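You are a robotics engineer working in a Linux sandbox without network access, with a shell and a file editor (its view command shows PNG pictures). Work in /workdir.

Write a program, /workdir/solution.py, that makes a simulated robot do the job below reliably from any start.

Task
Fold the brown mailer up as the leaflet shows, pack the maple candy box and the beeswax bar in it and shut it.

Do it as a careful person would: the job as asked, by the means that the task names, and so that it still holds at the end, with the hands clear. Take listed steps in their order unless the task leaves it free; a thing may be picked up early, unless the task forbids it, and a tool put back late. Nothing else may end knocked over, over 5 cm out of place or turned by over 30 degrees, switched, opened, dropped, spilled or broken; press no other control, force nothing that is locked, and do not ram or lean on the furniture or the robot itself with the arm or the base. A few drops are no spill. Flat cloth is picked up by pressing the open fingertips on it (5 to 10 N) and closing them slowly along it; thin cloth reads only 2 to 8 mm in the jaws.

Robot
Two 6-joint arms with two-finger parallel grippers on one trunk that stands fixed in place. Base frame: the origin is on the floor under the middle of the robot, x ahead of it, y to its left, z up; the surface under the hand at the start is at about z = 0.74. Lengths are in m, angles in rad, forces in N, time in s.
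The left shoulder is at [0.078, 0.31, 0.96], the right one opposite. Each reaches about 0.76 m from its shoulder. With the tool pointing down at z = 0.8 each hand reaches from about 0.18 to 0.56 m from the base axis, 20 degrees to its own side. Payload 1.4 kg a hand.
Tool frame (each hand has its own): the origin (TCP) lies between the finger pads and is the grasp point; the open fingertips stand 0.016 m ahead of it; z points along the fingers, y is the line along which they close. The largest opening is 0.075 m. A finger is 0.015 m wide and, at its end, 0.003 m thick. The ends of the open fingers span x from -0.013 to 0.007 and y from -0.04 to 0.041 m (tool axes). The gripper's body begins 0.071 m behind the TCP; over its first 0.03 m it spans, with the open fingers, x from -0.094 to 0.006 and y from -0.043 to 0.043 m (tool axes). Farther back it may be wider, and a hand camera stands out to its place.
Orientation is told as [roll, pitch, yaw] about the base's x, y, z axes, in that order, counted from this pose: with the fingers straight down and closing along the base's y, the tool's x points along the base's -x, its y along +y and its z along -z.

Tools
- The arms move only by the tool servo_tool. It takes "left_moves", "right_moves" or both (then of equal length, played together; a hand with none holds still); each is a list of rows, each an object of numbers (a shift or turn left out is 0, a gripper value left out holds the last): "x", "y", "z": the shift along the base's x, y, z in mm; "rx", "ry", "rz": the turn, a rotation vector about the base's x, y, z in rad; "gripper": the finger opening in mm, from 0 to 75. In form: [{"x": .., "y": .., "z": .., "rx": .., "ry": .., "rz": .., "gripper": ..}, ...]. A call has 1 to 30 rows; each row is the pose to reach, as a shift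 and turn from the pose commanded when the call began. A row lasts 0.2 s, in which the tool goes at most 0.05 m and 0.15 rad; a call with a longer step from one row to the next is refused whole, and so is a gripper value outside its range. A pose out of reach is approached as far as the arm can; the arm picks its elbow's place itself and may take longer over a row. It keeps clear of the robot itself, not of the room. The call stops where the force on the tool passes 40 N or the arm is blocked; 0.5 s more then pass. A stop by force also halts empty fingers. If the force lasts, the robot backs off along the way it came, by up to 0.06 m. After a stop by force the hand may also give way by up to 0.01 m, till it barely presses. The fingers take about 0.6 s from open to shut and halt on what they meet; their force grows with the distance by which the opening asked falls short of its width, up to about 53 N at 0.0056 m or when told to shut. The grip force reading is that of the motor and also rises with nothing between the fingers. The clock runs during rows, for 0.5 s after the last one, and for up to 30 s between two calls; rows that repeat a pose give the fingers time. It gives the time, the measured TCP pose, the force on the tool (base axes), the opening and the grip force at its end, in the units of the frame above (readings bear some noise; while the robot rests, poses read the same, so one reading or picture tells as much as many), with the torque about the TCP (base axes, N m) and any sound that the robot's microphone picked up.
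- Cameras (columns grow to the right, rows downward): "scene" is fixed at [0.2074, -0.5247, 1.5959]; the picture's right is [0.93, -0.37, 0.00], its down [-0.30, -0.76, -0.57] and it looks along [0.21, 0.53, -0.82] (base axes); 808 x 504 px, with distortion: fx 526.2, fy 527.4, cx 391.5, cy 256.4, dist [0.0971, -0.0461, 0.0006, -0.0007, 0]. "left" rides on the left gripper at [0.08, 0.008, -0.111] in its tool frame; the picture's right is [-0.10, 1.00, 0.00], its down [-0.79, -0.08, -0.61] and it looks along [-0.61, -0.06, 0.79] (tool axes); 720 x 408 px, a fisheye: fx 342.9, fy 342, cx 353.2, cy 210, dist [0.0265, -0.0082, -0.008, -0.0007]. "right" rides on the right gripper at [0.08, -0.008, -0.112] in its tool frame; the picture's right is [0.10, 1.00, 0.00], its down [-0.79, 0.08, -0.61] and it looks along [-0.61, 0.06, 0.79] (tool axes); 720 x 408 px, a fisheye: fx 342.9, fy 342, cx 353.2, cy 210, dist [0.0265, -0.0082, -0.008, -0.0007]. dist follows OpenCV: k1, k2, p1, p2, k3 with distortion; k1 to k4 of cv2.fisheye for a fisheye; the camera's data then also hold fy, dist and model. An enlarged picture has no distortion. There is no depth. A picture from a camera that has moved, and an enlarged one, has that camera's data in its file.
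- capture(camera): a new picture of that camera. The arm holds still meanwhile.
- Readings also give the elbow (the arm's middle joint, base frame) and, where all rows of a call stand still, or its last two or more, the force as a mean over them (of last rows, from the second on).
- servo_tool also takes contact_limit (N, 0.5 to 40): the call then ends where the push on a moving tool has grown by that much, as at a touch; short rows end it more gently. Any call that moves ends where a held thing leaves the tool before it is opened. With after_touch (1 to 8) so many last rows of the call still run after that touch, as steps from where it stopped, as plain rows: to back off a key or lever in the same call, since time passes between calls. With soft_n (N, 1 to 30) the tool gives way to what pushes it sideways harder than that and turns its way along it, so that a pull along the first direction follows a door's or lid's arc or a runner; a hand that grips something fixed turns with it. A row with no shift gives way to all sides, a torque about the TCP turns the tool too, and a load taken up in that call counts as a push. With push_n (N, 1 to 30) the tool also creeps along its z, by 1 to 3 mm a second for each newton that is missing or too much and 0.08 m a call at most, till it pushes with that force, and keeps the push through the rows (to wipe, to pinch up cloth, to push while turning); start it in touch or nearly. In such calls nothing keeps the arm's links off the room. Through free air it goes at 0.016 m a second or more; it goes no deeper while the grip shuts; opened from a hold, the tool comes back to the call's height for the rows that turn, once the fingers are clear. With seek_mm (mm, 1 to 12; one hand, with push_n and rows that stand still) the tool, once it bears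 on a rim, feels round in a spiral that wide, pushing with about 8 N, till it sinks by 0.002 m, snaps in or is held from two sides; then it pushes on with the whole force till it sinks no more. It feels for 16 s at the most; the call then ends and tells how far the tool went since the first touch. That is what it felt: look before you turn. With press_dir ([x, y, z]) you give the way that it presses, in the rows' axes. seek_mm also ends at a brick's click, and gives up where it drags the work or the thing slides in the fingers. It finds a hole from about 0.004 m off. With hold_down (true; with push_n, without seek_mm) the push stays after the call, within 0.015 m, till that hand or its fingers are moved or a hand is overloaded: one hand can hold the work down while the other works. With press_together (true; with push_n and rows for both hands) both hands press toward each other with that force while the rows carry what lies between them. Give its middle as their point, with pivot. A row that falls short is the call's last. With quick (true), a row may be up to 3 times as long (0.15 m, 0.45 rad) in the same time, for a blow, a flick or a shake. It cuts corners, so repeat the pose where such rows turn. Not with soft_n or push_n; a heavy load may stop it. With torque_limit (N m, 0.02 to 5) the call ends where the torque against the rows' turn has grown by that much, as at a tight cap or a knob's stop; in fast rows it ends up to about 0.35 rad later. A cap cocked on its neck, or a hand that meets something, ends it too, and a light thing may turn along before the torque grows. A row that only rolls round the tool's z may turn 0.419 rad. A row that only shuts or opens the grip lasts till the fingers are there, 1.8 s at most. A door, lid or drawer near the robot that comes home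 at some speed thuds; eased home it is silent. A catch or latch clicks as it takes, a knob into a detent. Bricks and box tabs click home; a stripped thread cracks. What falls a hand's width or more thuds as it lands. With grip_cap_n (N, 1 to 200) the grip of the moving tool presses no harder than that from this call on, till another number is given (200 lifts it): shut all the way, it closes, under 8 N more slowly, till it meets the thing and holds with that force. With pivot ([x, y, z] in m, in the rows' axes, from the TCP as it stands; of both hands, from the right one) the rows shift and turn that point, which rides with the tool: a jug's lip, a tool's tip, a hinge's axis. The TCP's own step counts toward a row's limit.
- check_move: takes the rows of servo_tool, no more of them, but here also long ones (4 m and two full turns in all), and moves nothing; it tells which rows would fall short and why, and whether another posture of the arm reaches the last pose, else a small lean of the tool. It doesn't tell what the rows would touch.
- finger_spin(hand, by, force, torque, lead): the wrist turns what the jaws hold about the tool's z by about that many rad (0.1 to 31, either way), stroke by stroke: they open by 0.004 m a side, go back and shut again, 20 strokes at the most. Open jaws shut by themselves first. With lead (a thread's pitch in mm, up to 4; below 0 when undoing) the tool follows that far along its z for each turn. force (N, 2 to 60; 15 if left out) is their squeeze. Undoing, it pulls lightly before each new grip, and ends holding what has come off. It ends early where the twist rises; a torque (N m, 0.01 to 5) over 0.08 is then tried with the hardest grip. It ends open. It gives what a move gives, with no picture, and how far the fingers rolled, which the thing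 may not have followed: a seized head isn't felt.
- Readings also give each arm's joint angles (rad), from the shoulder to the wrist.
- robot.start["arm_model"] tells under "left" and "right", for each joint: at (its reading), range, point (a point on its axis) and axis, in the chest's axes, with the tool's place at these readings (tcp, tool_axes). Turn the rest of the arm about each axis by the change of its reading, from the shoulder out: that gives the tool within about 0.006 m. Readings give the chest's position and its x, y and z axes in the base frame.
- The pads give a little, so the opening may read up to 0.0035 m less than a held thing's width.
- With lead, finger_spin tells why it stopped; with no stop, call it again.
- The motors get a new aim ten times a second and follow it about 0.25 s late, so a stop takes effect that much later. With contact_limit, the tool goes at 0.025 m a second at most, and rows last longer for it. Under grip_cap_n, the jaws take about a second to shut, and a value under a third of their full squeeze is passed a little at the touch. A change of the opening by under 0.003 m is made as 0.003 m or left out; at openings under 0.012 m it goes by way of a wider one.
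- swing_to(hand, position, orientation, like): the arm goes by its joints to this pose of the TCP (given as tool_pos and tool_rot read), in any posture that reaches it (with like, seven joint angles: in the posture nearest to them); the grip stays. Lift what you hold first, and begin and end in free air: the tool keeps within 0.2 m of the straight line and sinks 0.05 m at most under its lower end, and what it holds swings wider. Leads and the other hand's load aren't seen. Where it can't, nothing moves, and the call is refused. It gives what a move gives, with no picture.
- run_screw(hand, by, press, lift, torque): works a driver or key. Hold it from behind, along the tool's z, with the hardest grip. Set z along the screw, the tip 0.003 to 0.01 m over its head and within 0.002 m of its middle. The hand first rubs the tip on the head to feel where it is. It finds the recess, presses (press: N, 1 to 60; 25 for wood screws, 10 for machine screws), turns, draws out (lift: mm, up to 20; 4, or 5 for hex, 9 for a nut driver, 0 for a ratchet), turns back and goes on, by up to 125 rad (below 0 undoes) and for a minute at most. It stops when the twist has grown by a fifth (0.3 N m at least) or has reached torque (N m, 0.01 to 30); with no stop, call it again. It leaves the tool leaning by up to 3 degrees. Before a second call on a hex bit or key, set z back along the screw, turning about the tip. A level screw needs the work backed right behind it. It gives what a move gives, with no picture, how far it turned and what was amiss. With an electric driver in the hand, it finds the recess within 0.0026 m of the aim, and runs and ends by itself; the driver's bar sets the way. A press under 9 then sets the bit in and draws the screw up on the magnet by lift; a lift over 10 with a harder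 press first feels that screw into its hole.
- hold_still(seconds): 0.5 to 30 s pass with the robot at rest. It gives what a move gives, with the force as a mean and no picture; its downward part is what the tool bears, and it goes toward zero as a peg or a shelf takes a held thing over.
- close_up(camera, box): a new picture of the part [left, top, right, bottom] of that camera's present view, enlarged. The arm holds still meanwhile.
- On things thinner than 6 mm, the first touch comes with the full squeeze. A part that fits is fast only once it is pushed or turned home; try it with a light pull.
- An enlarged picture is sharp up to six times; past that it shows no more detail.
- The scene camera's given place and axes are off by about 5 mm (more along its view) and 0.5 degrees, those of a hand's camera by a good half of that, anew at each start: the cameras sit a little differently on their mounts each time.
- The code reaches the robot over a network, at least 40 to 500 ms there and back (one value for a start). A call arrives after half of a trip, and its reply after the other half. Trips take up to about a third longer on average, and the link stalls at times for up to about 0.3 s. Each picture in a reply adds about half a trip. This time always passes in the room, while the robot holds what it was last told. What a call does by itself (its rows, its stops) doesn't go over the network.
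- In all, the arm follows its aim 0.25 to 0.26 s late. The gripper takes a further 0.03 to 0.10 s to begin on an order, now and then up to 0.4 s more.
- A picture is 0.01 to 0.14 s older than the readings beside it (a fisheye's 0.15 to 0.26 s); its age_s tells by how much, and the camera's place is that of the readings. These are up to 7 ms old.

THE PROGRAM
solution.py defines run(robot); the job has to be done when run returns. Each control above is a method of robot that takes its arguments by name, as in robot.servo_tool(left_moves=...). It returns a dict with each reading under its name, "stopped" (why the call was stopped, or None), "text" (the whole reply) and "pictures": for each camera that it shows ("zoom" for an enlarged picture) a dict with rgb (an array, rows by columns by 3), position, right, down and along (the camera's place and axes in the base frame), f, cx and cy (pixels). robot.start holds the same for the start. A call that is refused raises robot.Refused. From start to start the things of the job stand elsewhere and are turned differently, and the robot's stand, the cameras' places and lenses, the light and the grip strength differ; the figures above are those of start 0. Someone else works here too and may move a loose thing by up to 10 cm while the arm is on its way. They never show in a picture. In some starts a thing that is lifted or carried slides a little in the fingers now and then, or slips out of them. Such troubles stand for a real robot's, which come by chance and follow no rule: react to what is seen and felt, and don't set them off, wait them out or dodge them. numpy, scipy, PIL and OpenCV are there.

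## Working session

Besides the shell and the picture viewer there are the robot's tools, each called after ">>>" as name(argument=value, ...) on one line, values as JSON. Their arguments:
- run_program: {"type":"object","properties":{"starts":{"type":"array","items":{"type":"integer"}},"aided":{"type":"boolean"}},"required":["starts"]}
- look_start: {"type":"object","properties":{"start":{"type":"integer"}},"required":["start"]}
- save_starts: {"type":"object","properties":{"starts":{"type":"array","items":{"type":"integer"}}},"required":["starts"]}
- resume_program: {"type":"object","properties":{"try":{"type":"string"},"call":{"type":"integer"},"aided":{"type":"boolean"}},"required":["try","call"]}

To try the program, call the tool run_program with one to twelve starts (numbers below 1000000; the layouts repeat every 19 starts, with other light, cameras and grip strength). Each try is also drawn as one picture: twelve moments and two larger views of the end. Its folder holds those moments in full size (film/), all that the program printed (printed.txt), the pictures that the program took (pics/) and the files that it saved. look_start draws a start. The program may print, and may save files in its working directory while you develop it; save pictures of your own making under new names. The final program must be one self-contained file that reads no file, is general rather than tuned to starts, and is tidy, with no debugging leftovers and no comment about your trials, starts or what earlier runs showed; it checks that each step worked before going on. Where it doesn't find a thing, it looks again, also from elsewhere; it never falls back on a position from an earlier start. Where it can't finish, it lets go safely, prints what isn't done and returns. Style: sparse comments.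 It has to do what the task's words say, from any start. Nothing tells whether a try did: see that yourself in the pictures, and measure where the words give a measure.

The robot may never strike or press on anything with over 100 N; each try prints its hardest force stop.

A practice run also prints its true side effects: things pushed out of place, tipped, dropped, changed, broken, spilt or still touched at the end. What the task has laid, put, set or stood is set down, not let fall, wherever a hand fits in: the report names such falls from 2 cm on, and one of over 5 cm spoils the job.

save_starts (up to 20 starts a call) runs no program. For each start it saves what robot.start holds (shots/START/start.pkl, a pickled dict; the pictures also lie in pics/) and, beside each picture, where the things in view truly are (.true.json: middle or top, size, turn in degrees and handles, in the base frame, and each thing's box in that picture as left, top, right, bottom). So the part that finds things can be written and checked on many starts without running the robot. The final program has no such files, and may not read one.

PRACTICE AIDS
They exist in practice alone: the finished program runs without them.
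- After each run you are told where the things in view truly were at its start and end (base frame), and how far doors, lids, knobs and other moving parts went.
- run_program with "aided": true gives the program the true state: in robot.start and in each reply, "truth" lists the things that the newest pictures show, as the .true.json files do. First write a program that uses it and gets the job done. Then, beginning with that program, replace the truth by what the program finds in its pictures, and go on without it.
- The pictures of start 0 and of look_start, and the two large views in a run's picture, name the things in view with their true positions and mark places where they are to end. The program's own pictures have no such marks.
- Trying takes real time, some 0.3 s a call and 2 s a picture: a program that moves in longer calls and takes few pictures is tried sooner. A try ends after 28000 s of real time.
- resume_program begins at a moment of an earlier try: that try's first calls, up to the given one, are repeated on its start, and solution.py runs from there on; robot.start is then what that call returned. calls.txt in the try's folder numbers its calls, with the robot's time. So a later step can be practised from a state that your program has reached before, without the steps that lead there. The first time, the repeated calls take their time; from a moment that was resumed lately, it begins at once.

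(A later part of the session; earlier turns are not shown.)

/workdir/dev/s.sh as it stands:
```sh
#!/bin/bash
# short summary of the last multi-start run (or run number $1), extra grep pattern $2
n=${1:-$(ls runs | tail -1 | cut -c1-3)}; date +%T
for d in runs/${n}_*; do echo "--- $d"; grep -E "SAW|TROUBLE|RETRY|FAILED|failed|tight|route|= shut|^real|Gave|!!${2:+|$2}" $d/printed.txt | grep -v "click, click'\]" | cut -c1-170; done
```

>>> run_program(starts=[38,39,40,41,42,43,44,45,46,47], aided=true)

```text
start 38: the program ran to its end; ended at 967 s after 388 calls; force stops 0; side effects: none; picture: runs/098_start38/film.png
truly, at the start (base frame, m): brown mailer middle [0.299, -0.036, 0.741], turned -99.0 degrees; maple candy box middle [0.567, 0.174, 0.749], turned 167.0 degrees; brown mailer inside top [0.303, -0.036, 0.743], turned -99.0 degrees; beeswax bar middle [0.351, -0.324, 0.748], turned -42.0 degrees; brown mailer right inner wall middle [0.271, -0.223, 0.741], turned to 0.0 degrees (shut 90.0, open 0.0); brown mailer right wall top middle [0.276, -0.189, 0.741], turned to 0.0 degrees (shut 90.0, open 0.0); brown mailer right back ear middle [0.366, -0.156, 0.741], turned to 0.0 degrees (shut 90.0, open 0.0); brown mailer right outer wall middle [0.281, -0.154, 0.741], turned to -0.0 degrees (shut 90.0, open 0.0); brown mailer right lid wing middle [0.452, -0.16, 0.741], turned to 0.0 degrees (shut 90.0, open 0.0); brown mailer right front ear middle [0.2, -0.131, 0.741], turned to -0.0 degrees (shut 90.0, open 0.0); brown mailer back wall middle [0.384, -0.049, 0.741], turned to -0.0 degrees (shut 90.0, open 0.0); brown mailer lid middle [0.467, -0.061, 0.741], turned to -0.0 degrees (shut 90.0, open 0.0); brown mailer front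 wall middle [0.215, -0.023, 0.741], turned to 0.0 degrees (shut 90.0, open 0.0); brown mailer tuck flap middle [0.546, -0.073, 0.741], turned to -0.0 degrees (shut 90.0, open 0.0); brown mailer left back ear middle [0.399, 0.059, 0.741], turned to 0.0 degrees (shut 90.0, open 0.0); brown mailer left lid wing middle [0.482, 0.038, 0.741], turned to 0.0 degrees (shut 90.0, open 0.0)
truly, at the end (base frame, m): brown mailer left wall top middle [0.391, 0.087, 0.804], turned to 92.9 degrees (shut 90.0, open 0.0); brown mailer right wall top middle [0.398, -0.083, 0.805], turned to 80.0 degrees (shut 90.0, open 0.0); brown mailer left outer wall middle [0.391, 0.09, 0.773], turned to 89.6 degrees (shut 90.0, open 0.0); brown mailer right outer wall middle [0.398, -0.087, 0.773], turned to 89.6 degrees (shut 90.0, open 0.0); brown mailer left lid wing middle [0.392, 0.079, 0.779], turned to 90.4 degrees (shut 90.0, open 0.0); brown mailer left inner wall middle [0.391, 0.083, 0.773], turned to 86.4 degrees (shut 90.0, open 0.0); brown mailer right inner wall middle [0.397, -0.08, 0.775], turned to 99.3 degrees (shut 90.0, open 0.0); brown mailer lid middle [0.395, 0.002, 0.802], turned to 91.4 degrees (shut 90.0, open 0.0); brown mailer back wall middle [0.447, 0.004, 0.773], turned to 91.1 degrees (shut 90.0, open 0.0); brown mailer front wall middle [0.34, 0.0, 0.773], turned to 89.3 degrees (shut 90.0, open 0.0); leaflet middle [0.757, 0.045, 0.873], turned -92.0 degrees
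truly, parts that move: brown mailer right inner wall turns from 90 (shut) to 0 (open) degrees: 0 at the start, 0 to 108.4 on the way, 99.3 at the end; brown mailer right wall top turns from 90 (shut) to 0 (open) degrees: 0 at the start, -0.3 to 98.9 on the way, 80 at the end; brown mailer right back ear turns from 90 (shut) to 0 (open) degrees: 0 at the start, -27.8 to 152.9 on the way, 89.5 at the end; brown mailer right outer wall turns from 90 (shut) to 0 (open) degrees: -0 at the start, -0 to 90.4 on the way, 89.6 at the end; brown mailer right lid wing turns from 90 (shut) to 0 (open) degrees: 0 at the start, -25.3 to 151.5 on the way, 89.1 at the end; brown mailer right front ear turns from 90 (shut) to 0 (open) degrees: -0 at the start, -20.4 to 157.1 on the way, 89.5 at the end; brown mailer back wall turns from 90 (shut) to 0 (open) degrees: -0 at the start, -0 to 108.5 on the way, 91.1 at the end; brown mailer lid turns from 90 (shut) to 0 (open) degrees: -0 at the start, -59.1 to 91.5 on the way, 91.4 at the end

start 39: the program ran to its end; ended at 1254 s after 524 calls; force stops 0; side effects: none; picture: runs/098_start39/film.png
truly, at the start (base frame, m): brown mailer middle [0.337, -0.004, 0.741], turned -107.0 degrees; maple candy box middle [0.325, 0.377, 0.749], turned -147.0 degrees; brown mailer inside top [0.341, -0.005, 0.743], turned -107.0 degrees; beeswax bar middle [0.572, -0.384, 0.748], turned -78.0 degrees; brown mailer right inner wall middle [0.284, -0.185, 0.741], turned to 0.0 degrees (shut 90.0, open 0.0); brown mailer right wall top middle [0.293, -0.152, 0.741], turned to 0.0 degrees (shut 90.0, open 0.0); brown mailer right back ear middle [0.387, -0.132, 0.741], turned to 0.0 degrees (shut 90.0, open 0.0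); brown mailer right outer wall middle [0.303, -0.119, 0.741], turned to -0.0 degrees (shut 90.0, open 0.0); brown mailer right lid wing middle [0.472, -0.148, 0.741], turned to 0.0 degrees (shut 90.0, open 0.0); brown mailer right front ear middle [0.226, -0.084, 0.741], turned to -0.0 degrees (shut 90.0, open 0.0); brown mailer back wall middle [0.42, -0.028, 0.741], turned to -0.0 degrees (shut 90.0, open 0.0); brown mailer lid middle [0.5, -0.052, 0.741], turned to -0.0 degrees (shut 90.0, open 0.0); brown mailer front wall middle [0.256, 0.021, 0.741], turned to 0.0 degrees (shut 90.0, open 0.0); brown mailer tuck flap middle [0.577, -0.075, 0.741], turned to -0.0 degrees (shut 90.0, open 0.0); brown mailer left back ear middle [0.449, 0.077, 0.741], turned to 0.0 degrees (shut 90.0, open 0.0); brown mailer left lid wing middle [0.529, 0.044, 0.741], turned to 0.0 degrees (shut 90.0, open 0.0)
truly, at the end (base frame, m): brown mailer right wall top middle [0.377, -0.087, 0.804], turned to 93.4 degrees (shut 90.0, open 0.0); brown mailer left wall top middle [0.38, 0.083, 0.805], turned to 89.7 degrees (shut 90.0, open 0.0); brown mailer right outer wall middle [0.377, -0.09, 0.773], turned to 89.6 degrees (shut 90.0, open 0.0); brown mailer left outer wall middle [0.38, 0.087, 0.773], turned to 89.6 degrees (shut 90.0, open 0.0); brown mailer right lid wing middle [0.379, -0.079, 0.779], turned to 90.6 degrees (shut 90.0, open 0.0); brown mailer right inner wall middle [0.377, -0.083, 0.773], turned to 85.9 degrees (shut 90.0, open 0.0); brown mailer left inner wall middle [0.38, 0.079, 0.774], turned to 89.7 degrees (shut 90.0, open 0.0); brown mailer lid middle [0.379, -0.002, 0.802], turned to 91.3 degrees (shut 90.0, open 0.0); brown mailer front wall middle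 [0.324, -0.001, 0.773], turned to 89.2 degrees (shut 90.0, open 0.0); leaflet middle [0.734, -0.002, 0.873], turned -84.0 degrees
truly, parts that move: brown mailer right inner wall turns from 90 (shut) to 0 (open) degrees: 0 at the start, 0 to 109.7 on the way, 85.9 at the end; brown mailer right wall top turns from 90 (shut) to 0 (open) degrees: 0 at the start, -0.3 to 97.7 on the way, 93.4 at the end; brown mailer right back ear turns from 90 (shut) to 0 (open) degrees: 0 at the start, -28.8 to 152 on the way, 89.5 at the end; brown mailer right outer wall turns from 90 (shut) to 0 (open) degrees: -0 at the start, -0 to 90.4 on the way, 89.6 at the end; brown mailer right lid wing turns from 90 (shut) to 0 (open) degrees: 0 at the start, -25.1 to 153.3 on the way, 90.6 at the end; brown mailer right front ear turns from 90 (shut) to 0 (open) degrees: -0 at the start, -18.6 to 153.9 on the way, 89.5 at the end; brown mailer back wall turns from 90 (shut) to 0 (open) degrees: -0 at the start, -0 to 112.2 on the way, 91.2 at the end; brown mailer lid turns from 90 (shut) to 0 (open) degrees: -0 at the start, -59.6 to 91.4 on the way, 91.3 at the end

start 40: the program ran to its end; ended at 1082 s after 448 calls; force stops 0; side effects: none; picture: runs/098_start40/film.png
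truly, at the start (base frame, m): brown mailer middle [0.301, -0.056, 0.741], turned -66.0 degrees; maple candy box middle [0.441, 0.218, 0.749], turned 11.0 degrees; brown mailer inside top [0.304, -0.054, 0.743], turned -66.0 degrees; beeswax bar middle [0.406, -0.349, 0.748], turned 169.0 degrees; end wall middle [0.315, -0.88, 0.798], turned -90.0 degrees; comb frame middle [0.315, -0.92, 0.792], turned -90.0 degrees; brown mailer right inner wall middle [0.377, -0.229, 0.741], turned to 0.0 degrees (shut 90.0, open 0.0); entrance wall middle [0.315, -0.96, 0.798], turned -90.0 degrees; brown mailer right wall top middle [0.363, -0.198, 0.741], turned to 0.0 degrees (shut 90.0, open 0.0); brown mailer right front ear middle [0.268, -0.189, 0.741], turned to -0.0 degrees (shut 90.0, open 0.0); brown mailer left lid wing middle [0.416, 0.104, 0.741], turned to 0.0 degrees (shut 90.0, open 0.0); brown mailer left inner wall middle [0.225, 0.117, 0.741], turned to 0.0 degrees (shut 90.0, open 0.0)
truly, at the end (base frame, m): brown mailer middle [0.361, 0.015, 0.741], turned -97.0 degrees; maple candy box middle [0.454, 0.413, 0.749], turned 0.0 degrees; brown mailer inside top [0.365, 0.015, 0.743], turned -97.0 degrees; beeswax bar middle [0.46, -0.411, 0.748], turned -179.0 degrees; brown mailer right lid wing middle [0.444, -0.095, 0.847], turned to 7.4 degrees (shut 90.0, open 0.0); brown mailer left lid wing middle [0.469, 0.104, 0.845], turned to 0.0 degrees (shut 90.0, open 0.0); brown mailer right inner wall middle [0.34, -0.173, 0.742], turned to 0.0 degrees (shut 90.0, open 0.0); brown mailer left inner wall middle [0.383, 0.203, 0.742], turned to 0.2 degrees (shut 90.0, open 0.0); brown mailer right back ear middle [0.412, -0.1, 0.771], turned to -10.0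 degrees (shut 90.0, open 0.0); brown mailer right wall top middle [0.344, -0.139, 0.742], turned to 0.2 degrees (shut 90.0, open 0.0); brown mailer left wall top middle [0.379, 0.169, 0.742], turned to 0.2 degrees (shut 90.0, open 0.0); brown mailer left back ear middle [0.436, 0.116, 0.771], turned to -10.0 degrees (shut 90.0, open 0.0); brown mailer right outer wall middle [0.348, -0.104, 0.742], turned to 0.0 degrees (shut 90.0, open 0.0); brown mailer left outer wall middle [0.375, 0.134, 0.742], turned to 0.3 degrees (shut 90.0, open 0.0); brown mailer right front ear middle [0.267, -0.083, 0.75], turned to 0.8 degrees (shut 90.0, open 0.0); brown mailer left front ear middle [0.291, 0.133, 0.75], turned to 1.1 degrees (shut 90.0, open 0.0)
truly, parts that move: brown mailer right inner wall turns from 90 (shut) to 0 (open) degrees: 0 at the start, 0 to 0 on the way, 0 at the end; brown mailer right wall top turns from 90 (shut) to 0 (open) degrees: 0 at the start, 0 to 0.4 on the way, 0.2 at the end; brown mailer right front ear turns from 90 (shut) to 0 (open) degrees: -0 at the start, -0 to 1.1 on the way, 0.8 at the end; brown mailer left lid wing turns from 90 (shut) to 0 (open) degrees: 0 at the start, 0 to 0.1 on the way, 0 at the end; brown mailer left inner wall turns from 90 (shut) to 0 (open) degrees: 0 at the start, 0 to 0.5 on the way, 0.2 at the end; brown mailer right outer wall turns from 90 (shut) to 0 (open) degrees: -0 at the start, -0.1 to 2.6 on the way, 0 at the end; brown mailer right back ear turns from 90 (shut) to 0 (open) degrees: 0 at the start, -30.3 to 0 on the way, -10 at the end; brown mailer front wall turns from 90 (shut) to 0 (open) degrees: 0 at the start, 0 to 41.2 on the way, 15 at the end

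start 41: the program ran to its end; ended at 970 s after 367 calls; force stops 0; side effects: none; picture: runs/098_start41/film.png
truly, at the start (base frame, m): brown mailer middle [0.364, 0.088, 0.741], turned -66.0 degrees; maple candy box middle [0.574, 0.357, 0.749], turned -54.0 degrees; brown mailer inside top [0.367, 0.09, 0.743], turned -66.0 degrees; beeswax bar middle [0.463, -0.2, 0.748], turned -125.0 degrees; end wall middle [0.415, -0.73, 0.798], turned -90.0 degrees; brown mailer left inner wall middle [0.286, 0.261, 0.741], turned to 0.0 degrees (shut 90.0, open 0.0); comb frame middle [0.415, -0.77, 0.792], turned -90.0 degrees; brown mailer left wall top middle [0.3, 0.229, 0.741], turned to 0.0 degrees (shut 90.0, open 0.0); entrance wall middle [0.415, -0.81, 0.798], turned -90.0 degrees; brown mailer left outer wall middle [0.315, 0.198, 0.741], turned to -0.0 degrees (shut 90.0, open 0.0); brown mailer left back ear middle [0.396, 0.222, 0.741], turned to 0.0 degrees (shut 90.0, open 0.0); comb frame middle [0.415, -0.85, 0.792], turned -90.0 degrees; brown mailer left front ear middle [0.242, 0.153, 0.741], turned to -0.0 degrees (shut 90.0, open 0.0); brown mailer left lid wing middle [0.477, 0.249, 0.741], turned to 0.0 degrees (shut 90.0, open 0.0); hive parts stand middle [0.465, -0.83, 0.755], turned -90.0 degrees; notched hive wall middle [0.525, -0.83, 0.798], turned -90.0 degrees
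truly, at the end (base frame, m): brown mailer left wall top middle [0.385, 0.077, 0.805], turned to 80.6 degrees (shut 90.0, open 0.0); brown mailer right wall top middle [0.386, -0.093, 0.805], turned to 90.0 degrees (shut 90.0, open 0.0); brown mailer left outer wall middle [0.385, 0.08, 0.773], turned to 89.6 degrees (shut 90.0, open 0.0); brown mailer right outer wall middle [0.386, -0.097, 0.773], turned to 89.6 degrees (shut 90.0, open 0.0); brown mailer left inner wall middle [0.385, 0.073, 0.775], turned to 98.7 degrees (shut 90.0, open 0.0); brown mailer right lid wing middle [0.387, -0.085, 0.779], turned to 91.0 degrees (shut 90.0, open 0.0); brown mailer right inner wall middle [0.386, -0.09, 0.774], turned to 89.4 degrees (shut 90.0, open 0.0); brown mailer lid middle [0.386, -0.008, 0.802], turned to 91.4 degrees (shut 90.0, open 0.0); brown mailer front wall middle [0.331, -0.009, 0.773], turned to 89.4 degrees (shut 90.0, open 0.0); leaflet middle [0.81, 0.082, 0.873], turned -89.0 degrees
truly, parts that move: brown mailer left inner wall turns from 90 (shut) to 0 (open) degrees: 0 at the start, 0 to 109.6 on the way, 98.7 at the end; brown mailer left wall top turns from 90 (shut) to 0 (open) degrees: 0 at the start, -0.3 to 92.9 on the way, 80.6 at the end; brown mailer left outer wall turns from 90 (shut) to 0 (open) degrees: -0 at the start, -1.4 to 90.5 on the way, 89.6 at the end; brown mailer left back ear turns from 90 (shut) to 0 (open) degrees: 0 at the start, -30.2 to 153.6 on the way, 89.5 at the end; brown mailer left front ear turns from 90 (shut) to 0 (open) degrees: -0 at the start, -18.4 to 157.4 on the way, 89.7 at the end; brown mailer left lid wing turns from 90 (shut) to 0 (open) degrees: 0 at the start, -0.6 to 155.5 on the way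, 91.9 at the end; brown mailer back wall turns from 90 (shut) to 0 (open) degrees: -0 at the start, -0 to 115.2 on the way, 91 at the end; brown mailer lid turns from 90 (shut) to 0 (open) degrees: -0 at the start, -60 to 91.5 on the way, 91.4 at the end

start 42: the program ran to its end; ended at 1091 s after 394 calls; force stops 1, the hardest at 40 N; side effects: none; picture: runs/098_start42/film.png
truly, at the start (base frame, m): brown mailer middle [0.419, 0.02, 0.741], turned -72.0 degrees; maple candy box middle [0.542, 0.26, 0.749], turned -105.0 degrees; brown mailer inside top [0.423, 0.021, 0.743], turned -72.0 degrees; beeswax bar middle [0.485, -0.336, 0.748], turned 107.0 degrees; brown mailer left front ear middle [0.306, 0.098, 0.741], turned to -0.0 degrees (shut 90.0, open 0.0); brown mailer left outer wall middle [0.382, 0.134, 0.741], turned to -0.0 degrees (shut 90.0, open 0.0); brown mailer left wall top middle [0.372, 0.167, 0.741], turned to 0.0 degrees (shut 90.0, open 0.0); brown mailer left inner wall middle [0.361, 0.2, 0.741], turned to 0.0 degrees (shut 90.0, open 0.0); brown mailer front wall middle [0.338, -0.006, 0.741], turned to 0.0 degrees (shut 90.0, open 0.0); brown mailer left back ear middle [0.466, 0.149, 0.741], turned to 0.0 degrees (shut 90.0, open 0.0); brown mailer back wall middle [0.5, 0.046, 0.741], turned to -0.0 degrees (shut 90.0, open 0.0); brown mailer right front ear middle [0.372, -0.109, 0.741], turned to -0.0 degrees (shut 90.0, open 0.0); brown mailer left lid wing middle [0.55, 0.167, 0.741], turned to 0.0 degrees (shut 90.0, open 0.0); brown mailer right outer wall middle [0.455, -0.094, 0.741], turned to -0.0 degrees (shut 90.0, open 0.0); brown mailer lid middle [0.58, 0.071, 0.741], turned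 to -0.0 degrees (shut 90.0, open 0.0); brown mailer right back ear middle [0.532, -0.058, 0.741], turned to 0.0 degrees (shut 90.0, open 0.0)
truly, at the end (base frame, m): brown mailer right wall top middle [0.401, -0.083, 0.805], turned to 80.7 degrees (shut 90.0, open 0.0); brown mailer left wall top middle [0.4, 0.088, 0.805], turned to 79.7 degrees (shut 90.0, open 0.0); brown mailer right outer wall middle [0.401, -0.086, 0.773], turned to 89.6 degrees (shut 90.0, open 0.0); brown mailer left outer wall middle [0.4, 0.091, 0.773], turned to 89.6 degrees (shut 90.0, open 0.0); brown mailer right inner wall middle [0.401, -0.079, 0.775], turned to 98.5 degrees (shut 90.0, open 0.0); brown mailer left inner wall middle [0.4, 0.084, 0.775], turned to 99.5 degrees (shut 90.0, open 0.0); brown mailer lid middle [0.401, 0.003, 0.802], turned to 91.4 degrees (shut 90.0, open 0.0); brown mailer front wall middle [0.346, 0.002, 0.773], turned to 89.3 degrees (shut 90.0, open 0.0); leaflet middle [0.811, 0.002, 0.873], turned -90.0 degrees
truly, parts that move: brown mailer left front ear turns from 90 (shut) to 0 (open) degrees: -0 at the start, -25.8 to 157.3 on the way, 89.6 at the end; brown mailer left outer wall turns from 90 (shut) to 0 (open) degrees: -0 at the start, -1.2 to 90.5 on the way, 89.6 at the end; brown mailer left wall top turns from 90 (shut) to 0 (open) degrees: 0 at the start, -0.4 to 96.6 on the way, 79.7 at the end; brown mailer left inner wall turns from 90 (shut) to 0 (open) degrees: 0 at the start, 0 to 110.6 on the way, 99.5 at the end; brown mailer front wall turns from 90 (shut) to 0 (open) degrees: 0 at the start, 0 to 145.7 on the way, 89.3 at the end; brown mailer left back ear turns from 90 (shut) to 0 (open) degrees: 0 at the start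, -33.7 to 154.6 on the way, 89.5 at the end; brown mailer back wall turns from 90 (shut) to 0 (open) degrees: -0 at the start, -0 to 109 on the way, 91.1 at the end; brown mailer right front ear turns from 90 (shut) to 0 (open) degrees: -0 at the start, -25.8 to 154.3 on the way, 89.5 at the end

start 43: the program ran to its end; ended at 1052 s after 397 calls; force stops 0; side effects: none; picture: runs/098_start43/film.png
truly, at the start (base frame, m): brown mailer middle [0.343, 0.1, 0.741], turned -97.0 degrees; maple candy box middle [0.53, 0.317, 0.749], turned 69.0 degrees; brown mailer inside top [0.347, 0.1, 0.743], turned -97.0 degrees; beeswax bar middle [0.499, -0.14, 0.748], turned 108.0 degrees; end wall middle [0.365, -0.73, 0.798], turned -90.0 degrees; brown mailer left inner wall middle [0.368, 0.288, 0.741], turned to 0.0 degrees (shut 90.0, open 0.0); brown mailer right inner wall middle [0.319, -0.087, 0.741], turned to 0.0 degrees (shut 90.0, open 0.0); comb frame middle [0.365, -0.77, 0.792], turned -90.0 degrees; brown mailer left wall top middle [0.364, 0.254, 0.741], turned to 0.0 degrees (shut 90.0, open 0.0); brown mailer right wall top middle [0.323, -0.053, 0.741], turned to 0.0 degrees (shut 90.0, open 0.0); brown mailer left front ear middle [0.274, 0.219, 0.741], turned to -0.0 degrees (shut 90.0, open 0.0); brown mailer left outer wall middle [0.359, 0.219, 0.741], turned to -0.0 degrees (shut 90.0, open 0.0); entrance wall middle [0.365, -0.81, 0.798], turned -90.0 degrees; brown mailer right outer wall middle [0.328, -0.019, 0.741], turned to -0.0 degrees (shut 90.0, open 0.0)
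truly, at the end (base frame, m): brown mailer right wall top middle [0.385, -0.09, 0.805], turned to 90.1 degrees (shut 90.0, open 0.0); brown mailer left wall top middle [0.391, 0.08, 0.805], turned to 79.9 degrees (shut 90.0, open 0.0); brown mailer right outer wall middle [0.385, -0.094, 0.773], turned to 89.6 degrees (shut 90.0, open 0.0); brown mailer right lid wing middle [0.387, -0.082, 0.779], turned to 90.5 degrees (shut 90.0, open 0.0); brown mailer right inner wall middle [0.386, -0.086, 0.774], turned to 89.2 degrees (shut 90.0, open 0.0); brown mailer left outer wall middle [0.391, 0.083, 0.773], turned to 89.7 degrees (shut 90.0, open 0.0); brown mailer left inner wall middle [0.391, 0.076, 0.775], turned to 99.3 degrees (shut 90.0, open 0.0); brown mailer lid middle [0.389, -0.005, 0.802], turned to 91.4 degrees (shut 90.0, open 0.0); brown mailer back wall middle [0.442, -0.007, 0.773], turned to 91.1 degrees (shut 90.0, open 0.0); brown mailer front wall middle [0.334, -0.003, 0.773], turned to 89.3 degrees (shut 90.0, open 0.0); leaflet middle [0.744, 0.016, 0.873], turned -92.0 degrees
truly, parts that move: brown mailer left inner wall turns from 90 (shut) to 0 (open) degrees: 0 at the start, 0 to 109.8 on the way, 99.3 at the end; brown mailer right inner wall turns from 90 (shut) to 0 (open) degrees: 0 at the start, 0 to 109.8 on the way, 89.2 at the end; brown mailer left wall top turns from 90 (shut) to 0 (open) degrees: 0 at the start, -0.3 to 94.7 on the way, 79.9 at the end; brown mailer right wall top turns from 90 (shut) to 0 (open) degrees: 0 at the start, -0.2 to 98.5 on the way, 90.1 at the end; brown mailer left front ear turns from 90 (shut) to 0 (open) degrees: -0 at the start, -21.5 to 159.3 on the way, 89.9 at the end; brown mailer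 left outer wall turns from 90 (shut) to 0 (open) degrees: -0 at the start, -1.3 to 90.6 on the way, 89.7 at the end; brown mailer right outer wall turns from 90 (shut) to 0 (open) degrees: -0 at the start, -0 to 90.4 on the way, 89.6 at the end; brown mailer left back ear turns from 90 (shut) to 0 (open) degrees: 0 at the start, -27.5 to 154.7 on the way, 89.7 at the end

start 44: the program ran to its end; ended at 1025 s after 421 calls; force stops 0; side effects: none; picture: runs/098_start44/film.png
truly, at the start (base frame, m): brown mailer middle [0.441, 0.098, 0.741], turned -94.0 degrees; maple candy box middle [0.404, 0.36, 0.749], turned -173.0 degrees; brown mailer inside top [0.445, 0.098, 0.743], turned -94.0 degrees; beeswax bar middle [0.523, -0.285, 0.748], turned -178.0 degrees; end wall middle [0.465, -0.78, 0.798], turned -90.0 degrees; brown mailer left inner wall middle [0.454, 0.287, 0.741], turned to 0.0 degrees (shut 90.0, open 0.0); comb frame middle [0.465, -0.82, 0.792], turned -90.0 degrees; brown mailer left wall top middle [0.451, 0.253, 0.741], turned to 0.0 degrees (shut 90.0, open 0.0); brown mailer left front ear middle [0.364, 0.213, 0.741], turned to -0.0 degrees (shut 90.0, open 0.0); entrance wall middle [0.465, -0.86, 0.798], turned -90.0 degrees; brown mailer left outer wall middle [0.449, 0.218, 0.741], turned to -0.0 degrees (shut 90.0, open 0.0); brown mailer right inner wall middle [0.429, -0.09, 0.741], turned to 0.0 degrees (shut 90.0, open 0.0)
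truly, at the end (base frame, m): brown mailer right wall top middle [0.373, -0.091, 0.805], turned to 80.7 degrees (shut 90.0, open 0.0); brown mailer left wall top middle [0.378, 0.079, 0.805], turned to 79.8 degrees (shut 90.0, open 0.0); brown mailer right outer wall middle [0.373, -0.095, 0.773], turned to 89.6 degrees (shut 90.0, open 0.0); brown mailer left outer wall middle [0.378, 0.082, 0.773], turned to 89.7 degrees (shut 90.0, open 0.0); brown mailer right inner wall middle [0.373, -0.088, 0.775], turned to 98.6 degrees (shut 90.0, open 0.0); brown mailer left inner wall middle [0.378, 0.075, 0.775], turned to 99.5 degrees (shut 90.0, open 0.0); brown mailer lid middle [0.376, -0.006, 0.802], turned to 91.3 degrees (shut 90.0, open 0.0); brown mailer front wall middle [0.321, -0.005, 0.773], turned to 89.2 degrees (shut 90.0, open 0.0)
truly, parts that move: brown mailer left inner wall turns from 90 (shut) to 0 (open) degrees: 0 at the start, 0 to 109.7 on the way, 99.5 at the end; brown mailer left wall top turns from 90 (shut) to 0 (open) degrees: 0 at the start, -0.1 to 94.3 on the way, 79.8 at the end; brown mailer left front ear turns from 90 (shut) to 0 (open) degrees: -0 at the start, -17.7 to 161.6 on the way, 89.9 at the end; brown mailer left outer wall turns from 90 (shut) to 0 (open) degrees: -0 at the start, -1.7 to 90.6 on the way, 89.7 at the end; brown mailer right inner wall turns from 90 (shut) to 0 (open) degrees: 0 at the start, 0 to 106.7 on the way, 98.6 at the end; brown mailer front wall turns from 90 (shut) to 0 (open) degrees: 0 at the start, 0 to 142.8 on the way, 89.2 at the end; brown mailer left back ear turns from 90 (shut) to 0 (open) degrees: 0 at the start, -28.5 to 155.4 on the way, 89.5 at the end; brown mailer right wall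 top turns from 90 (shut) to 0 (open) degrees: 0 at the start, -0.4 to 98.5 on the way, 80.7 at the end

start 45: the program ran to its end; ended at 914 s after 355 calls; force stops 0; side effects: none; picture: runs/098_start45/film.png
truly, at the start (base frame, m): brown mailer middle [0.423, 0.083, 0.741], turned -106.0 degrees; maple candy box middle [0.553, 0.333, 0.749], turned -62.0 degrees; brown mailer inside top [0.427, 0.082, 0.743], turned -106.0 degrees; beeswax bar middle [0.546, -0.216, 0.748], turned 145.0 degrees; end wall middle [0.465, -0.73, 0.798], turned -90.0 degrees; brown mailer left inner wall middle [0.476, 0.264, 0.741], turned to 0.0 degrees (shut 90.0, open 0.0); brown mailer left front ear middle [0.373, 0.211, 0.741], turned to -0.0 degrees (shut 90.0, open 0.0); brown mailer left wall top middle [0.467, 0.232, 0.741], turned to 0.0 degrees (shut 90.0, open 0.0); brown mailer right inner wall middle [0.371, -0.099, 0.741], turned to 0.0 degrees (shut 90.0, open 0.0); comb frame middle [0.465, -0.77, 0.792], turned -90.0 degrees
truly, at the end (base frame, m): brown mailer left wall top middle [0.394, 0.086, 0.805], turned to 81.1 degrees (shut 90.0, open 0.0); brown mailer right wall top middle [0.388, -0.084, 0.805], turned to 80.7 degrees (shut 90.0, open 0.0); brown mailer left outer wall middle [0.394, 0.09, 0.773], turned to 89.6 degrees (shut 90.0, open 0.0); brown mailer right outer wall middle [0.388, -0.087, 0.773], turned to 89.6 degrees (shut 90.0, open 0.0); brown mailer left inner wall middle [0.394, 0.083, 0.775], turned to 98.1 degrees (shut 90.0, open 0.0); brown mailer right inner wall middle [0.388, -0.08, 0.775], turned to 98.6 degrees (shut 90.0, open 0.0); brown mailer lid middle [0.391, 0.001, 0.802],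 turned to 91.4 degrees (shut 90.0, open 0.0); brown mailer back wall middle [0.444, -0.001, 0.773], turned to 91.1 degrees (shut 90.0, open 0.0); brown mailer front wall middle [0.337, 0.003, 0.773], turned to 89.3 degrees (shut 90.0, open 0.0); leaflet middle [0.839, 0.122, 0.873], turned -84.0 degrees
truly, parts that move: brown mailer left inner wall turns from 90 (shut) to 0 (open) degrees: 0 at the start, 0 to 110.3 on the way, 98.1 at the end; brown mailer left front ear turns from 90 (shut) to 0 (open) degrees: -0 at the start, -17 to 154.7 on the way, 89.6 at the end; brown mailer left wall top turns from 90 (shut) to 0 (open) degrees: 0 at the start, -0.2 to 95.9 on the way, 81.1 at the end; brown mailer right inner wall turns from 90 (shut) to 0 (open) degrees: 0 at the start, 0 to 109.5 on the way, 98.6 at the end; brown mailer left outer wall turns from 90 (shut) to 0 (open) degrees: -0 at the start, -1 to 90.4 on the way, 89.6 at the end; brown mailer front wall turns from 90 (shut) to 0 (open) degrees: 0 at the start, 0 to 142.5 on the way, 89.3 at the end; brown mailer left back ear turns from 90 (shut) to 0 (open) degrees: 0 at the start, -30.5 to 152.1 on the way, 89.5 at the end; brown mailer right wall top turns from 90 (shut) to 0 (open) degrees: 0 at the start, -0.4 to 98.5 on the way, 80.7 at the end

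start 46: the program ran to its end; ended at 1002 s after 364 calls; force stops 0; side effects: none; picture: runs/098_start46/film.png
truly, at the start (base frame, m): brown mailer middle [0.282, -0.075, 0.741], turned -76.0 degrees; maple candy box middle [0.562, 0.224, 0.749], turned 131.0 degrees; brown mailer inside top [0.286, -0.075, 0.743], turned -76.0 degrees; beeswax bar middle [0.49, -0.401, 0.748], turned -177.0 degrees; end wall middle [0.315, -0.88, 0.798], turned -90.0 degrees; brown mailer right inner wall middle [0.327, -0.259, 0.741], turned to 0.0 degrees (shut 90.0, open 0.0); comb frame middle [0.315, -0.92, 0.792], turned -90.0 degrees; brown mailer left inner wall middle [0.237, 0.108, 0.741], turned to 0.0 degrees (shut 90.0, open 0.0); brown mailer right wall top middle [0.319, -0.226, 0.741], turned to 0.0 degrees (shut 90.0, open 0.0); brown mailer left wall top middle [0.245, 0.075, 0.741], turned to 0.0 degrees (shut 90.0, open 0.0); brown mailer right front ear middle [0.226, -0.201, 0.741], turned to -0.0 degrees (shut 90.0, open 0.0); entrance wall middle [0.315, -0.96, 0.798], turned -90.0 degrees; brown mailer right outer wall middle [0.31, -0.192, 0.741], turned to -0.0 degrees (shut 90.0, open 0.0); brown mailer left back ear middle [0.338, 0.05, 0.741], turned to 0.0 degrees (shut 90.0, open 0.0); brown mailer left outer wall middle [0.254, 0.041, 0.741], turned to -0.0 degrees (shut 90.0, open 0.0); brown mailer left lid wing middle [0.423, 0.062, 0.741], turned to 0.0 degrees (shut 90.0, open 0.0)
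truly, at the end (base frame, m): brown mailer middle [0.382, -0.007, 0.741], turned -90.0 degrees; brown mailer left wall top middle [0.382, 0.079, 0.805], turned to 89.7 degrees (shut 90.0, open 0.0); brown mailer right wall top middle [0.381, -0.092, 0.805], turned to 80.5 degrees (shut 90.0, open 0.0); brown mailer left outer wall middle [0.383, 0.082, 0.773], turned to 89.6 degrees (shut 90.0, open 0.0); brown mailer right outer wall middle [0.381, -0.095, 0.773], turned to 89.6 degrees (shut 90.0, open 0.0); brown mailer left inner wall middle [0.382, 0.075, 0.774], turned to 89.7 degrees (shut 90.0, open 0.0); brown mailer right inner wall middle [0.381, -0.088, 0.775], turned to 98.8 degrees (shut 90.0, open 0.0); brown mailer lid middle [0.382, -0.007, 0.802], turned to 91.4 degrees (shut 90.0, open 0.0); brown mailer back wall middle [0.435, -0.007, 0.773], turned to 91.1 degrees (shut 90.0, open 0.0); brown mailer front wall middle [0.327, -0.006, 0.773], turned to 89.3 degrees (shut 90.0, open 0.0); leaflet middle [0.687, -0.101, 0.873], turned -93.0 degrees
truly, parts that move: brown mailer right inner wall turns from 90 (shut) to 0 (open) degrees: 0 at the start, 0 to 107.1 on the way, 98.8 at the end; brown mailer left inner wall turns from 90 (shut) to 0 (open) degrees: 0 at the start, 0 to 109.4 on the way, 89.7 at the end; brown mailer right wall top turns from 90 (shut) to 0 (open) degrees: 0 at the start, -0.1 to 97.9 on the way, 80.5 at the end; brown mailer left wall top turns from 90 (shut) to 0 (open) degrees: 0 at the start, -0.2 to 91.6 on the way, 89.7 at the end; brown mailer right front ear turns from 90 (shut) to 0 (open) degrees: -0 at the start, -18.3 to 156.1 on the way, 89.5 at the end; brown mailer right outer wall turns from 90 (shut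) to 0 (open) degrees: -0 at the start, -0 to 90.4 on the way, 89.6 at the end; brown mailer left back ear turns from 90 (shut) to 0 (open) degrees: 0 at the start, -26.7 to 152 on the way, 89.5 at the end; brown mailer left outer wall turns from 90 (shut) to 0 (open) degrees: -0 at the start, -1.4 to 90.5 on the way, 89.6 at the end

start 47: the program ran to its end; ended at 964 s after 381 calls; force stops 0; side effects: none; picture: runs/098_start47/film.png
truly, at the start (base frame, m): brown mailer middle [0.265, 0.017, 0.741], turned -89.0 degrees; maple candy box middle [0.424, 0.327, 0.749], turned 166.0 degrees; brown mailer inside top [0.269, 0.017, 0.743], turned -89.0 degrees; beeswax bar middle [0.322, -0.367, 0.748], turned -105.0 degrees; brown mailer right back ear middle [0.352, -0.09, 0.741], turned to 0.0 degrees (shut 90.0, open 0.0); brown mailer right inner wall middle [0.27, -0.172, 0.741], turned to 0.0 degrees (shut 90.0, open 0.0); brown mailer right wall top middle [0.269, -0.138, 0.741], turned to 0.0 degrees (shut 90.0, open 0.0); brown mailer right outer wall middle [0.268, -0.103, 0.741], turned to -0.0 degrees (shut 90.0, open 0.0); brown mailer right lid wing middle [0.437, -0.08, 0.741], turned to 0.0 degrees (shut 90.0, open 0.0); brown mailer back wall middle [0.351, 0.019, 0.741], turned to -0.0 degrees (shut 90.0, open 0.0); brown mailer right front ear middle [0.184, -0.094, 0.741], turned to -0.0 degrees (shut 90.0, open 0.0); brown mailer lid middle [0.435, 0.02, 0.741], turned to -0.0 degrees (shut 90.0, open 0.0); brown mailer tuck flap middle [0.515, 0.022, 0.741], turned to -0.0 degrees (shut 90.0, open 0.0); brown mailer front wall middle [0.18, 0.015, 0.741], turned to 0.0 degrees (shut 90.0, open 0.0); brown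 mailer left back ear middle [0.347, 0.127, 0.741], turned to 0.0 degrees (shut 90.0, open 0.0); brown mailer left lid wing middle [0.433, 0.121, 0.741], turned to 0.0 degrees (shut 90.0, open 0.0)
truly, at the end (base frame, m): brown mailer right wall top middle [0.384, -0.085, 0.804], turned to 93.8 degrees (shut 90.0, open 0.0); brown mailer left wall top middle [0.384, 0.085, 0.805], turned to 90.1 degrees (shut 90.0, open 0.0); brown mailer right outer wall middle [0.384, -0.089, 0.773], turned to 89.6 degrees (shut 90.0, open 0.0); brown mailer left outer wall middle [0.384, 0.088, 0.773], turned to 89.6 degrees (shut 90.0, open 0.0); brown mailer right lid wing middle [0.385, -0.076, 0.779], turned to 91.9 degrees (shut 90.0, open 0.0); brown mailer right inner wall middle [0.384, -0.081, 0.773], turned to 85.6 degrees (shut 90.0, open 0.0); brown mailer left lid wing middle [0.385, 0.077, 0.779], turned to 90.2 degrees (shut 90.0, open 0.0); brown mailer left inner wall middle [0.384, 0.081, 0.774], turned to 89.2 degrees (shut 90.0, open 0.0); brown mailer lid middle [0.384, 0.0, 0.802], turned to 91.4 degrees (shut 90.0, open 0.0); brown mailer back wall middle [0.437, 0.0, 0.773], turned to 91.1 degrees (shut 90.0, open 0.0); brown mailer tuck flap middle [0.333, 0.0, 0.772], turned to 88.2 degrees (shut 90.0, open 0.0); brown mailer front wall middle [0.33, 0.0, 0.773], turned to 89.3 degrees (shut 90.0, open 0.0); leaflet middle [0.68, 0.012, 0.873], turned -88.0 degrees
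truly, parts that move: brown mailer right back ear turns from 90 (shut) to 0 (open) degrees: 0 at the start, -28.8 to 152.8 on the way, 89.5 at the end; brown mailer right inner wall turns from 90 (shut) to 0 (open) degrees: 0 at the start, 0 to 107.8 on the way, 85.6 at the end; brown mailer right wall top turns from 90 (shut) to 0 (open) degrees: 0 at the start, -0.2 to 98.3 on the way, 93.8 at the end; brown mailer right outer wall turns from 90 (shut) to 0 (open) degrees: -0 at the start, -0 to 90.4 on the way, 89.6 at the end; brown mailer right lid wing turns from 90 (shut) to 0 (open) degrees: 0 at the start, -25.1 to 155.3 on the way, 91.9 at the end; brown mailer back wall turns from 90 (shut) to 0 (open) degrees: -0 at the start, -0 to 109.2 on the way, 91.1 at the end; brown mailer right front ear turns from 90 (shut) to 0 (open) degrees: -0 at the start, -17.9 to 156.2 on the way, 89.5 at the end; brown mailer lid turns from 90 (shut) to 0 (open) degrees: -0 at the start, -58.7 to 91.4 on the way, 91.4 at the end
```

```bash
cd /workdir && dev/s.sh 098 "42 128|69 119"
```

```text
23:22:56
--- runs/098_start38
   TROUBLE stopped in row 9 (left hand): the held thing left the tool; the commanded pose is now the measured one
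   RETRY park 1
   tight right room 14@2 arms 110@2 [0.44, 0.95, 0.62, 1.41, 0.76, -0.99]
377   942s 42 128     r [ -9.9  -1.3 106.4] e[-5.1 -1.3  1.1] F[ 0.2 -1.3  2.2] g42 | 394,2,0,2d,t0 lid=42 tuck=124
378   944s 69 119     r [-25.5  -0.3  71. ] e[-5.2 -0.3 -2.5] F[-1.1  0.6  6.9] g46 | 394,2,0,2d,t0 lid=73 tuck=116
388   966s = shut     | 394,2,0,2d,t0 
real 1167
--- runs/098_start39
360   928s 42 128     r [  5.5  -0.6 114.4] e[10.4 -0.6  9.1] F[ 2.3 -0.9  2. ] g39 | 388,-6,0,-3d,t0 lid=26 tuck=136
361   930s 69 119     r [ 13.1  -1.9 108. ] e[33.3 -1.9 34.5] F[ 4.3  2.1 10.3] g47 | 387,-7,1,-3d,t0 tuck=141
   RETRY shut_lid 1
   tight left room -4@2 arms 230@2 [-0.09, 0.74, 1.53, 1.23, 2.73, 2.06]
   TROUBLE the left arm cannot reach
   RETRY crease_wing 1
   tight left room -5@2 arms 230@2 [-0.09, 0.75, 1.52, 1.23, 2.73, 2.06]
   TROUBLE the left arm cannot reach
   RETRY crease_wing 2
   tight left room -5@2 arms 230@2 [-0.09, 0.75, 1.52, 1.24, 2.73, 2.06]
   TROUBLE the left arm cannot reach
   TROUBLE the left arm cannot reach
   RETRY shut_lid 2
   tight left room -5@2 arms 230@2 [-0.09, 0.75, 1.52, 1.24, 2.73, 2.06]
   TROUBLE the left arm cannot reach
   RETRY crease_wing 1
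   tight left room -4@2 arms 230@2 [-0.09, 0.75, 1.52, 1.24, 2.73, 2.06]
   TROUBLE the left arm cannot reach
   RETRY crease_wing 2
   tight left room -0@2 arms 230@2 [-0.09, 0.75, 1.52, 1.24, 2.73, 2.06]
   TROUBLE the left arm cannot reach
   TROUBLE the left arm cannot reach
   RETRY shut_lid 3
   tight left room -0@2 arms 230@2 [-0.09, 0.75, 1.51, 1.24, 2.73, 2.06]
   TROUBLE the left arm cannot reach
   RETRY crease_wing 1
   tight left room -5@2 arms 230@2 [-0.09, 0.75, 1.51, 1.24, 2.73, 2.06]
   TROUBLE the left arm cannot reach
513  1228s 42 128     r [ -9.6   1.  106.6] e[-4.7  1.   1.3] F[-0.  -0.6  2.5] g39 | 379,-2,0,-1d,t0 lid=43 tuck=126 Lw=88
514  1230s 69 119     r [-24.8   1.3  71.5] e[-4.6  1.3 -2. ] F[-3.4  0.7  7.8] g46 | 379,-2,0,-1d,t0 lid=72 tuck=117
524  1253s = shut     | 379,-2,0,-1d,t0 
real 1413
--- runs/098_start40
   RETRY tip_forward 1
   TROUBLE the fingers missed the wing
   RETRY tip_forward 2
   TROUBLE the fingers missed the wing
   TROUBLE the fingers missed the wing
   RETRY fold_front 1
   TROUBLE the fingers missed the wing
   RETRY tip_forward 1
   TROUBLE the fingers missed the wing
   RETRY tip_forward 2
   TROUBLE the fingers missed the wing
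   TROUBLE the fingers missed the wing
   RETRY fold_front 2
   TROUBLE the fingers missed the wing
   RETRY tip_forward 1
   TROUBLE the fingers missed the wing
   RETRY tip_forward 2
   TROUBLE the fingers missed the wing
   TROUBLE the fingers missed the wing
   RETRY fold_front 3
   TROUBLE the fingers missed the wing
   RETRY tip_forward 1
   TROUBLE the fingers missed the wing
   RETRY tip_forward 2
   TROUBLE the fingers missed the wing
   TROUBLE the fingers missed the wing
FAILED front the fingers missed the wing
448  1081s failed     | 361,15,0,-7d,t0 Lo=0 Ro=0
real 1120
--- runs/098_start41
   tight right room 15@2 arms 304@0 [0.1, 1.33, 0.62, 1.4, 0.99, 0.15]
   tight right room 12@2 arms 192@2 [0.14, 1.4, 0.58, 1.33, 0.85, 0.17]
   tight right room 13@2 arms 113@2 [0.42, 0.94, 0.64, 1.41, 0.76, -1.0]
356   944s 42 128     r [ -5.2  -0.9 108.1] e[-0.4 -0.9  2.8] F[ 1.4 -0.9  2.5] g39 | 385,-8,0,0d,t0 lid=38 tuck=131
357   946s 69 119     r [-24.7  -0.2  69.3] e[-4.5 -0.2 -4.2] F[-1.1 -0.2  7.4] g46 | 385,-8,0,0d,t0 lid=73 tuck=117
367   970s = shut     | 385,-8,0,0d,t0 
real 1156
--- runs/098_start42
   !! 67 ['stopped in row 24 (right hand): the force on the tool passed its limit at 40 N (the readings are from after the stop); the commanded pose is now the measured o
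   TROUBLE stopped in row 24 (right hand): the force on the tool passed its limit at 40 N (the readings are from after the stop); the commanded pose is now the measured o
   RETRY fold_back 1
383  1063s 42 128     r [-11.   -1.1 107.3] e[-6.2 -1.1  2.1] F[ 0.7 -1.   4. ] g41 | 400,3,0,0d,t0 lid=42 tuck=125
384  1066s 69 119     r [-26.4  -0.7  69.7] e[-6.2 -0.7 -3.8] F[-0.6  0.1  5. ] g45 | 400,3,0,0d,t0 lid=73 tuck=116 Ri=98
394  1090s = shut     | 400,3,0,0d,t0 
real 1281
--- runs/098_start43
   TROUBLE stopped in row 12 (left hand): the held thing left the tool; the commanded pose is now the measured one
   RETRY pack 1
386  1025s 42 128     r [ -7.2  -1.4 107.8] e[-2.4 -1.4  2.5] F[ 0.9 -1.1  3.6] g40 | 388,-5,0,-2d,t0 lid=40 tuck=129
387  1028s 69 119     r [-26.8  -2.2  69.6] e[-6.5 -2.2 -3.9] F[-1.4 -0.3  5.6] g46 | 388,-5,0,-2d,t0 lid=74 tuck=116
397  1051s = shut     | 388,-5,0,-2d,t0 
real 1230
--- runs/098_start44
   TROUBLE stopped in row 11 (left hand): the held thing left the tool; the commanded pose is now the measured one
   RETRY pack 1
   TROUBLE stopped in row 8 (left hand): the held thing left the tool; the commanded pose is now the measured one
   RETRY pack 2
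410  1000s 42 128     r [ -8.1  -1.1 107.2] e[-3.3 -1.1  1.9] F[ 0.8 -1.4  2.2] g41 | 375,-6,0,-2d,t0 lid=41 tuck=127
411  1002s 69 119     r [-23.5  -0.8  70.3] e[-3.3 -0.8 -3.2] F[-0.8 -0.3  5.5] g45 | 375,-6,0,-2d,t0 lid=73 tuck=119
421  1025s = shut     | 375,-6,0,-2d,t0 
real 1207
--- runs/098_start45
344   888s 42 128     r [ -7.8  -0.9 108.4] e[-3.  -0.9  3.1] F[ 1.4 -0.5  2.4] g39 | 391,2,0,-2d,t0 lid=42 tuck=126
345   890s 69 119     r [-26.3  -1.8  70.5] e[-6.1 -1.8 -3. ] F[-1.7  0.5  6.4] g46 | 391,2,0,-2d,t0 lid=74 tuck=113
355   913s = shut     | 391,1,0,-2d,t0 
real 1103
--- runs/098_start46
   tight right room 5@2 arms 85@2 [0.89, 0.32, 2.5, -0.23, 1.29, -0.51]
   tight right room 14@0 arms 78@0 [0.86, 0.4, 2.49, -0.29, 1.28, -0.53]
353   973s 42 128     r [ -8.1  -0.3 106.1] e[-3.2 -0.3  0.8] F[-0.3 -1.2  2.7] g41 | 382,-7,0,0d,t0 lid=42 tuck=128
354   976s 69 119     r [-23.4  -1.2  70.1] e[-3.2 -1.2 -3.5] F[-1.4  0.6  6.1] g46 | 382,-7,0,0d,t0 lid=72 tuck=120
364  1000s = shut     | 382,-7,0,0d,t0 
real 1151
--- runs/098_start47
   SAW front 7 248 [-0.5  0.  -0.7] tuck 0+7
370   939s 42 128     r [-10.3  -0.7 107.4] e[-5.4 -0.7  2.1] F[-0.8 -1.3  3. ] g40 | 384,0,0,0d,t0 lid=44 tuck=124
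371   942s 69 119     r [-27.7  -1.4  70.5] e[-7.5 -1.4 -3. ] F[-1.6  0.4  6.3] g47 | 384,0,0,0d,t0 lid=74 tuck=112
381   964s = shut     | 384,0,0,0d,t0 
real 1150
```

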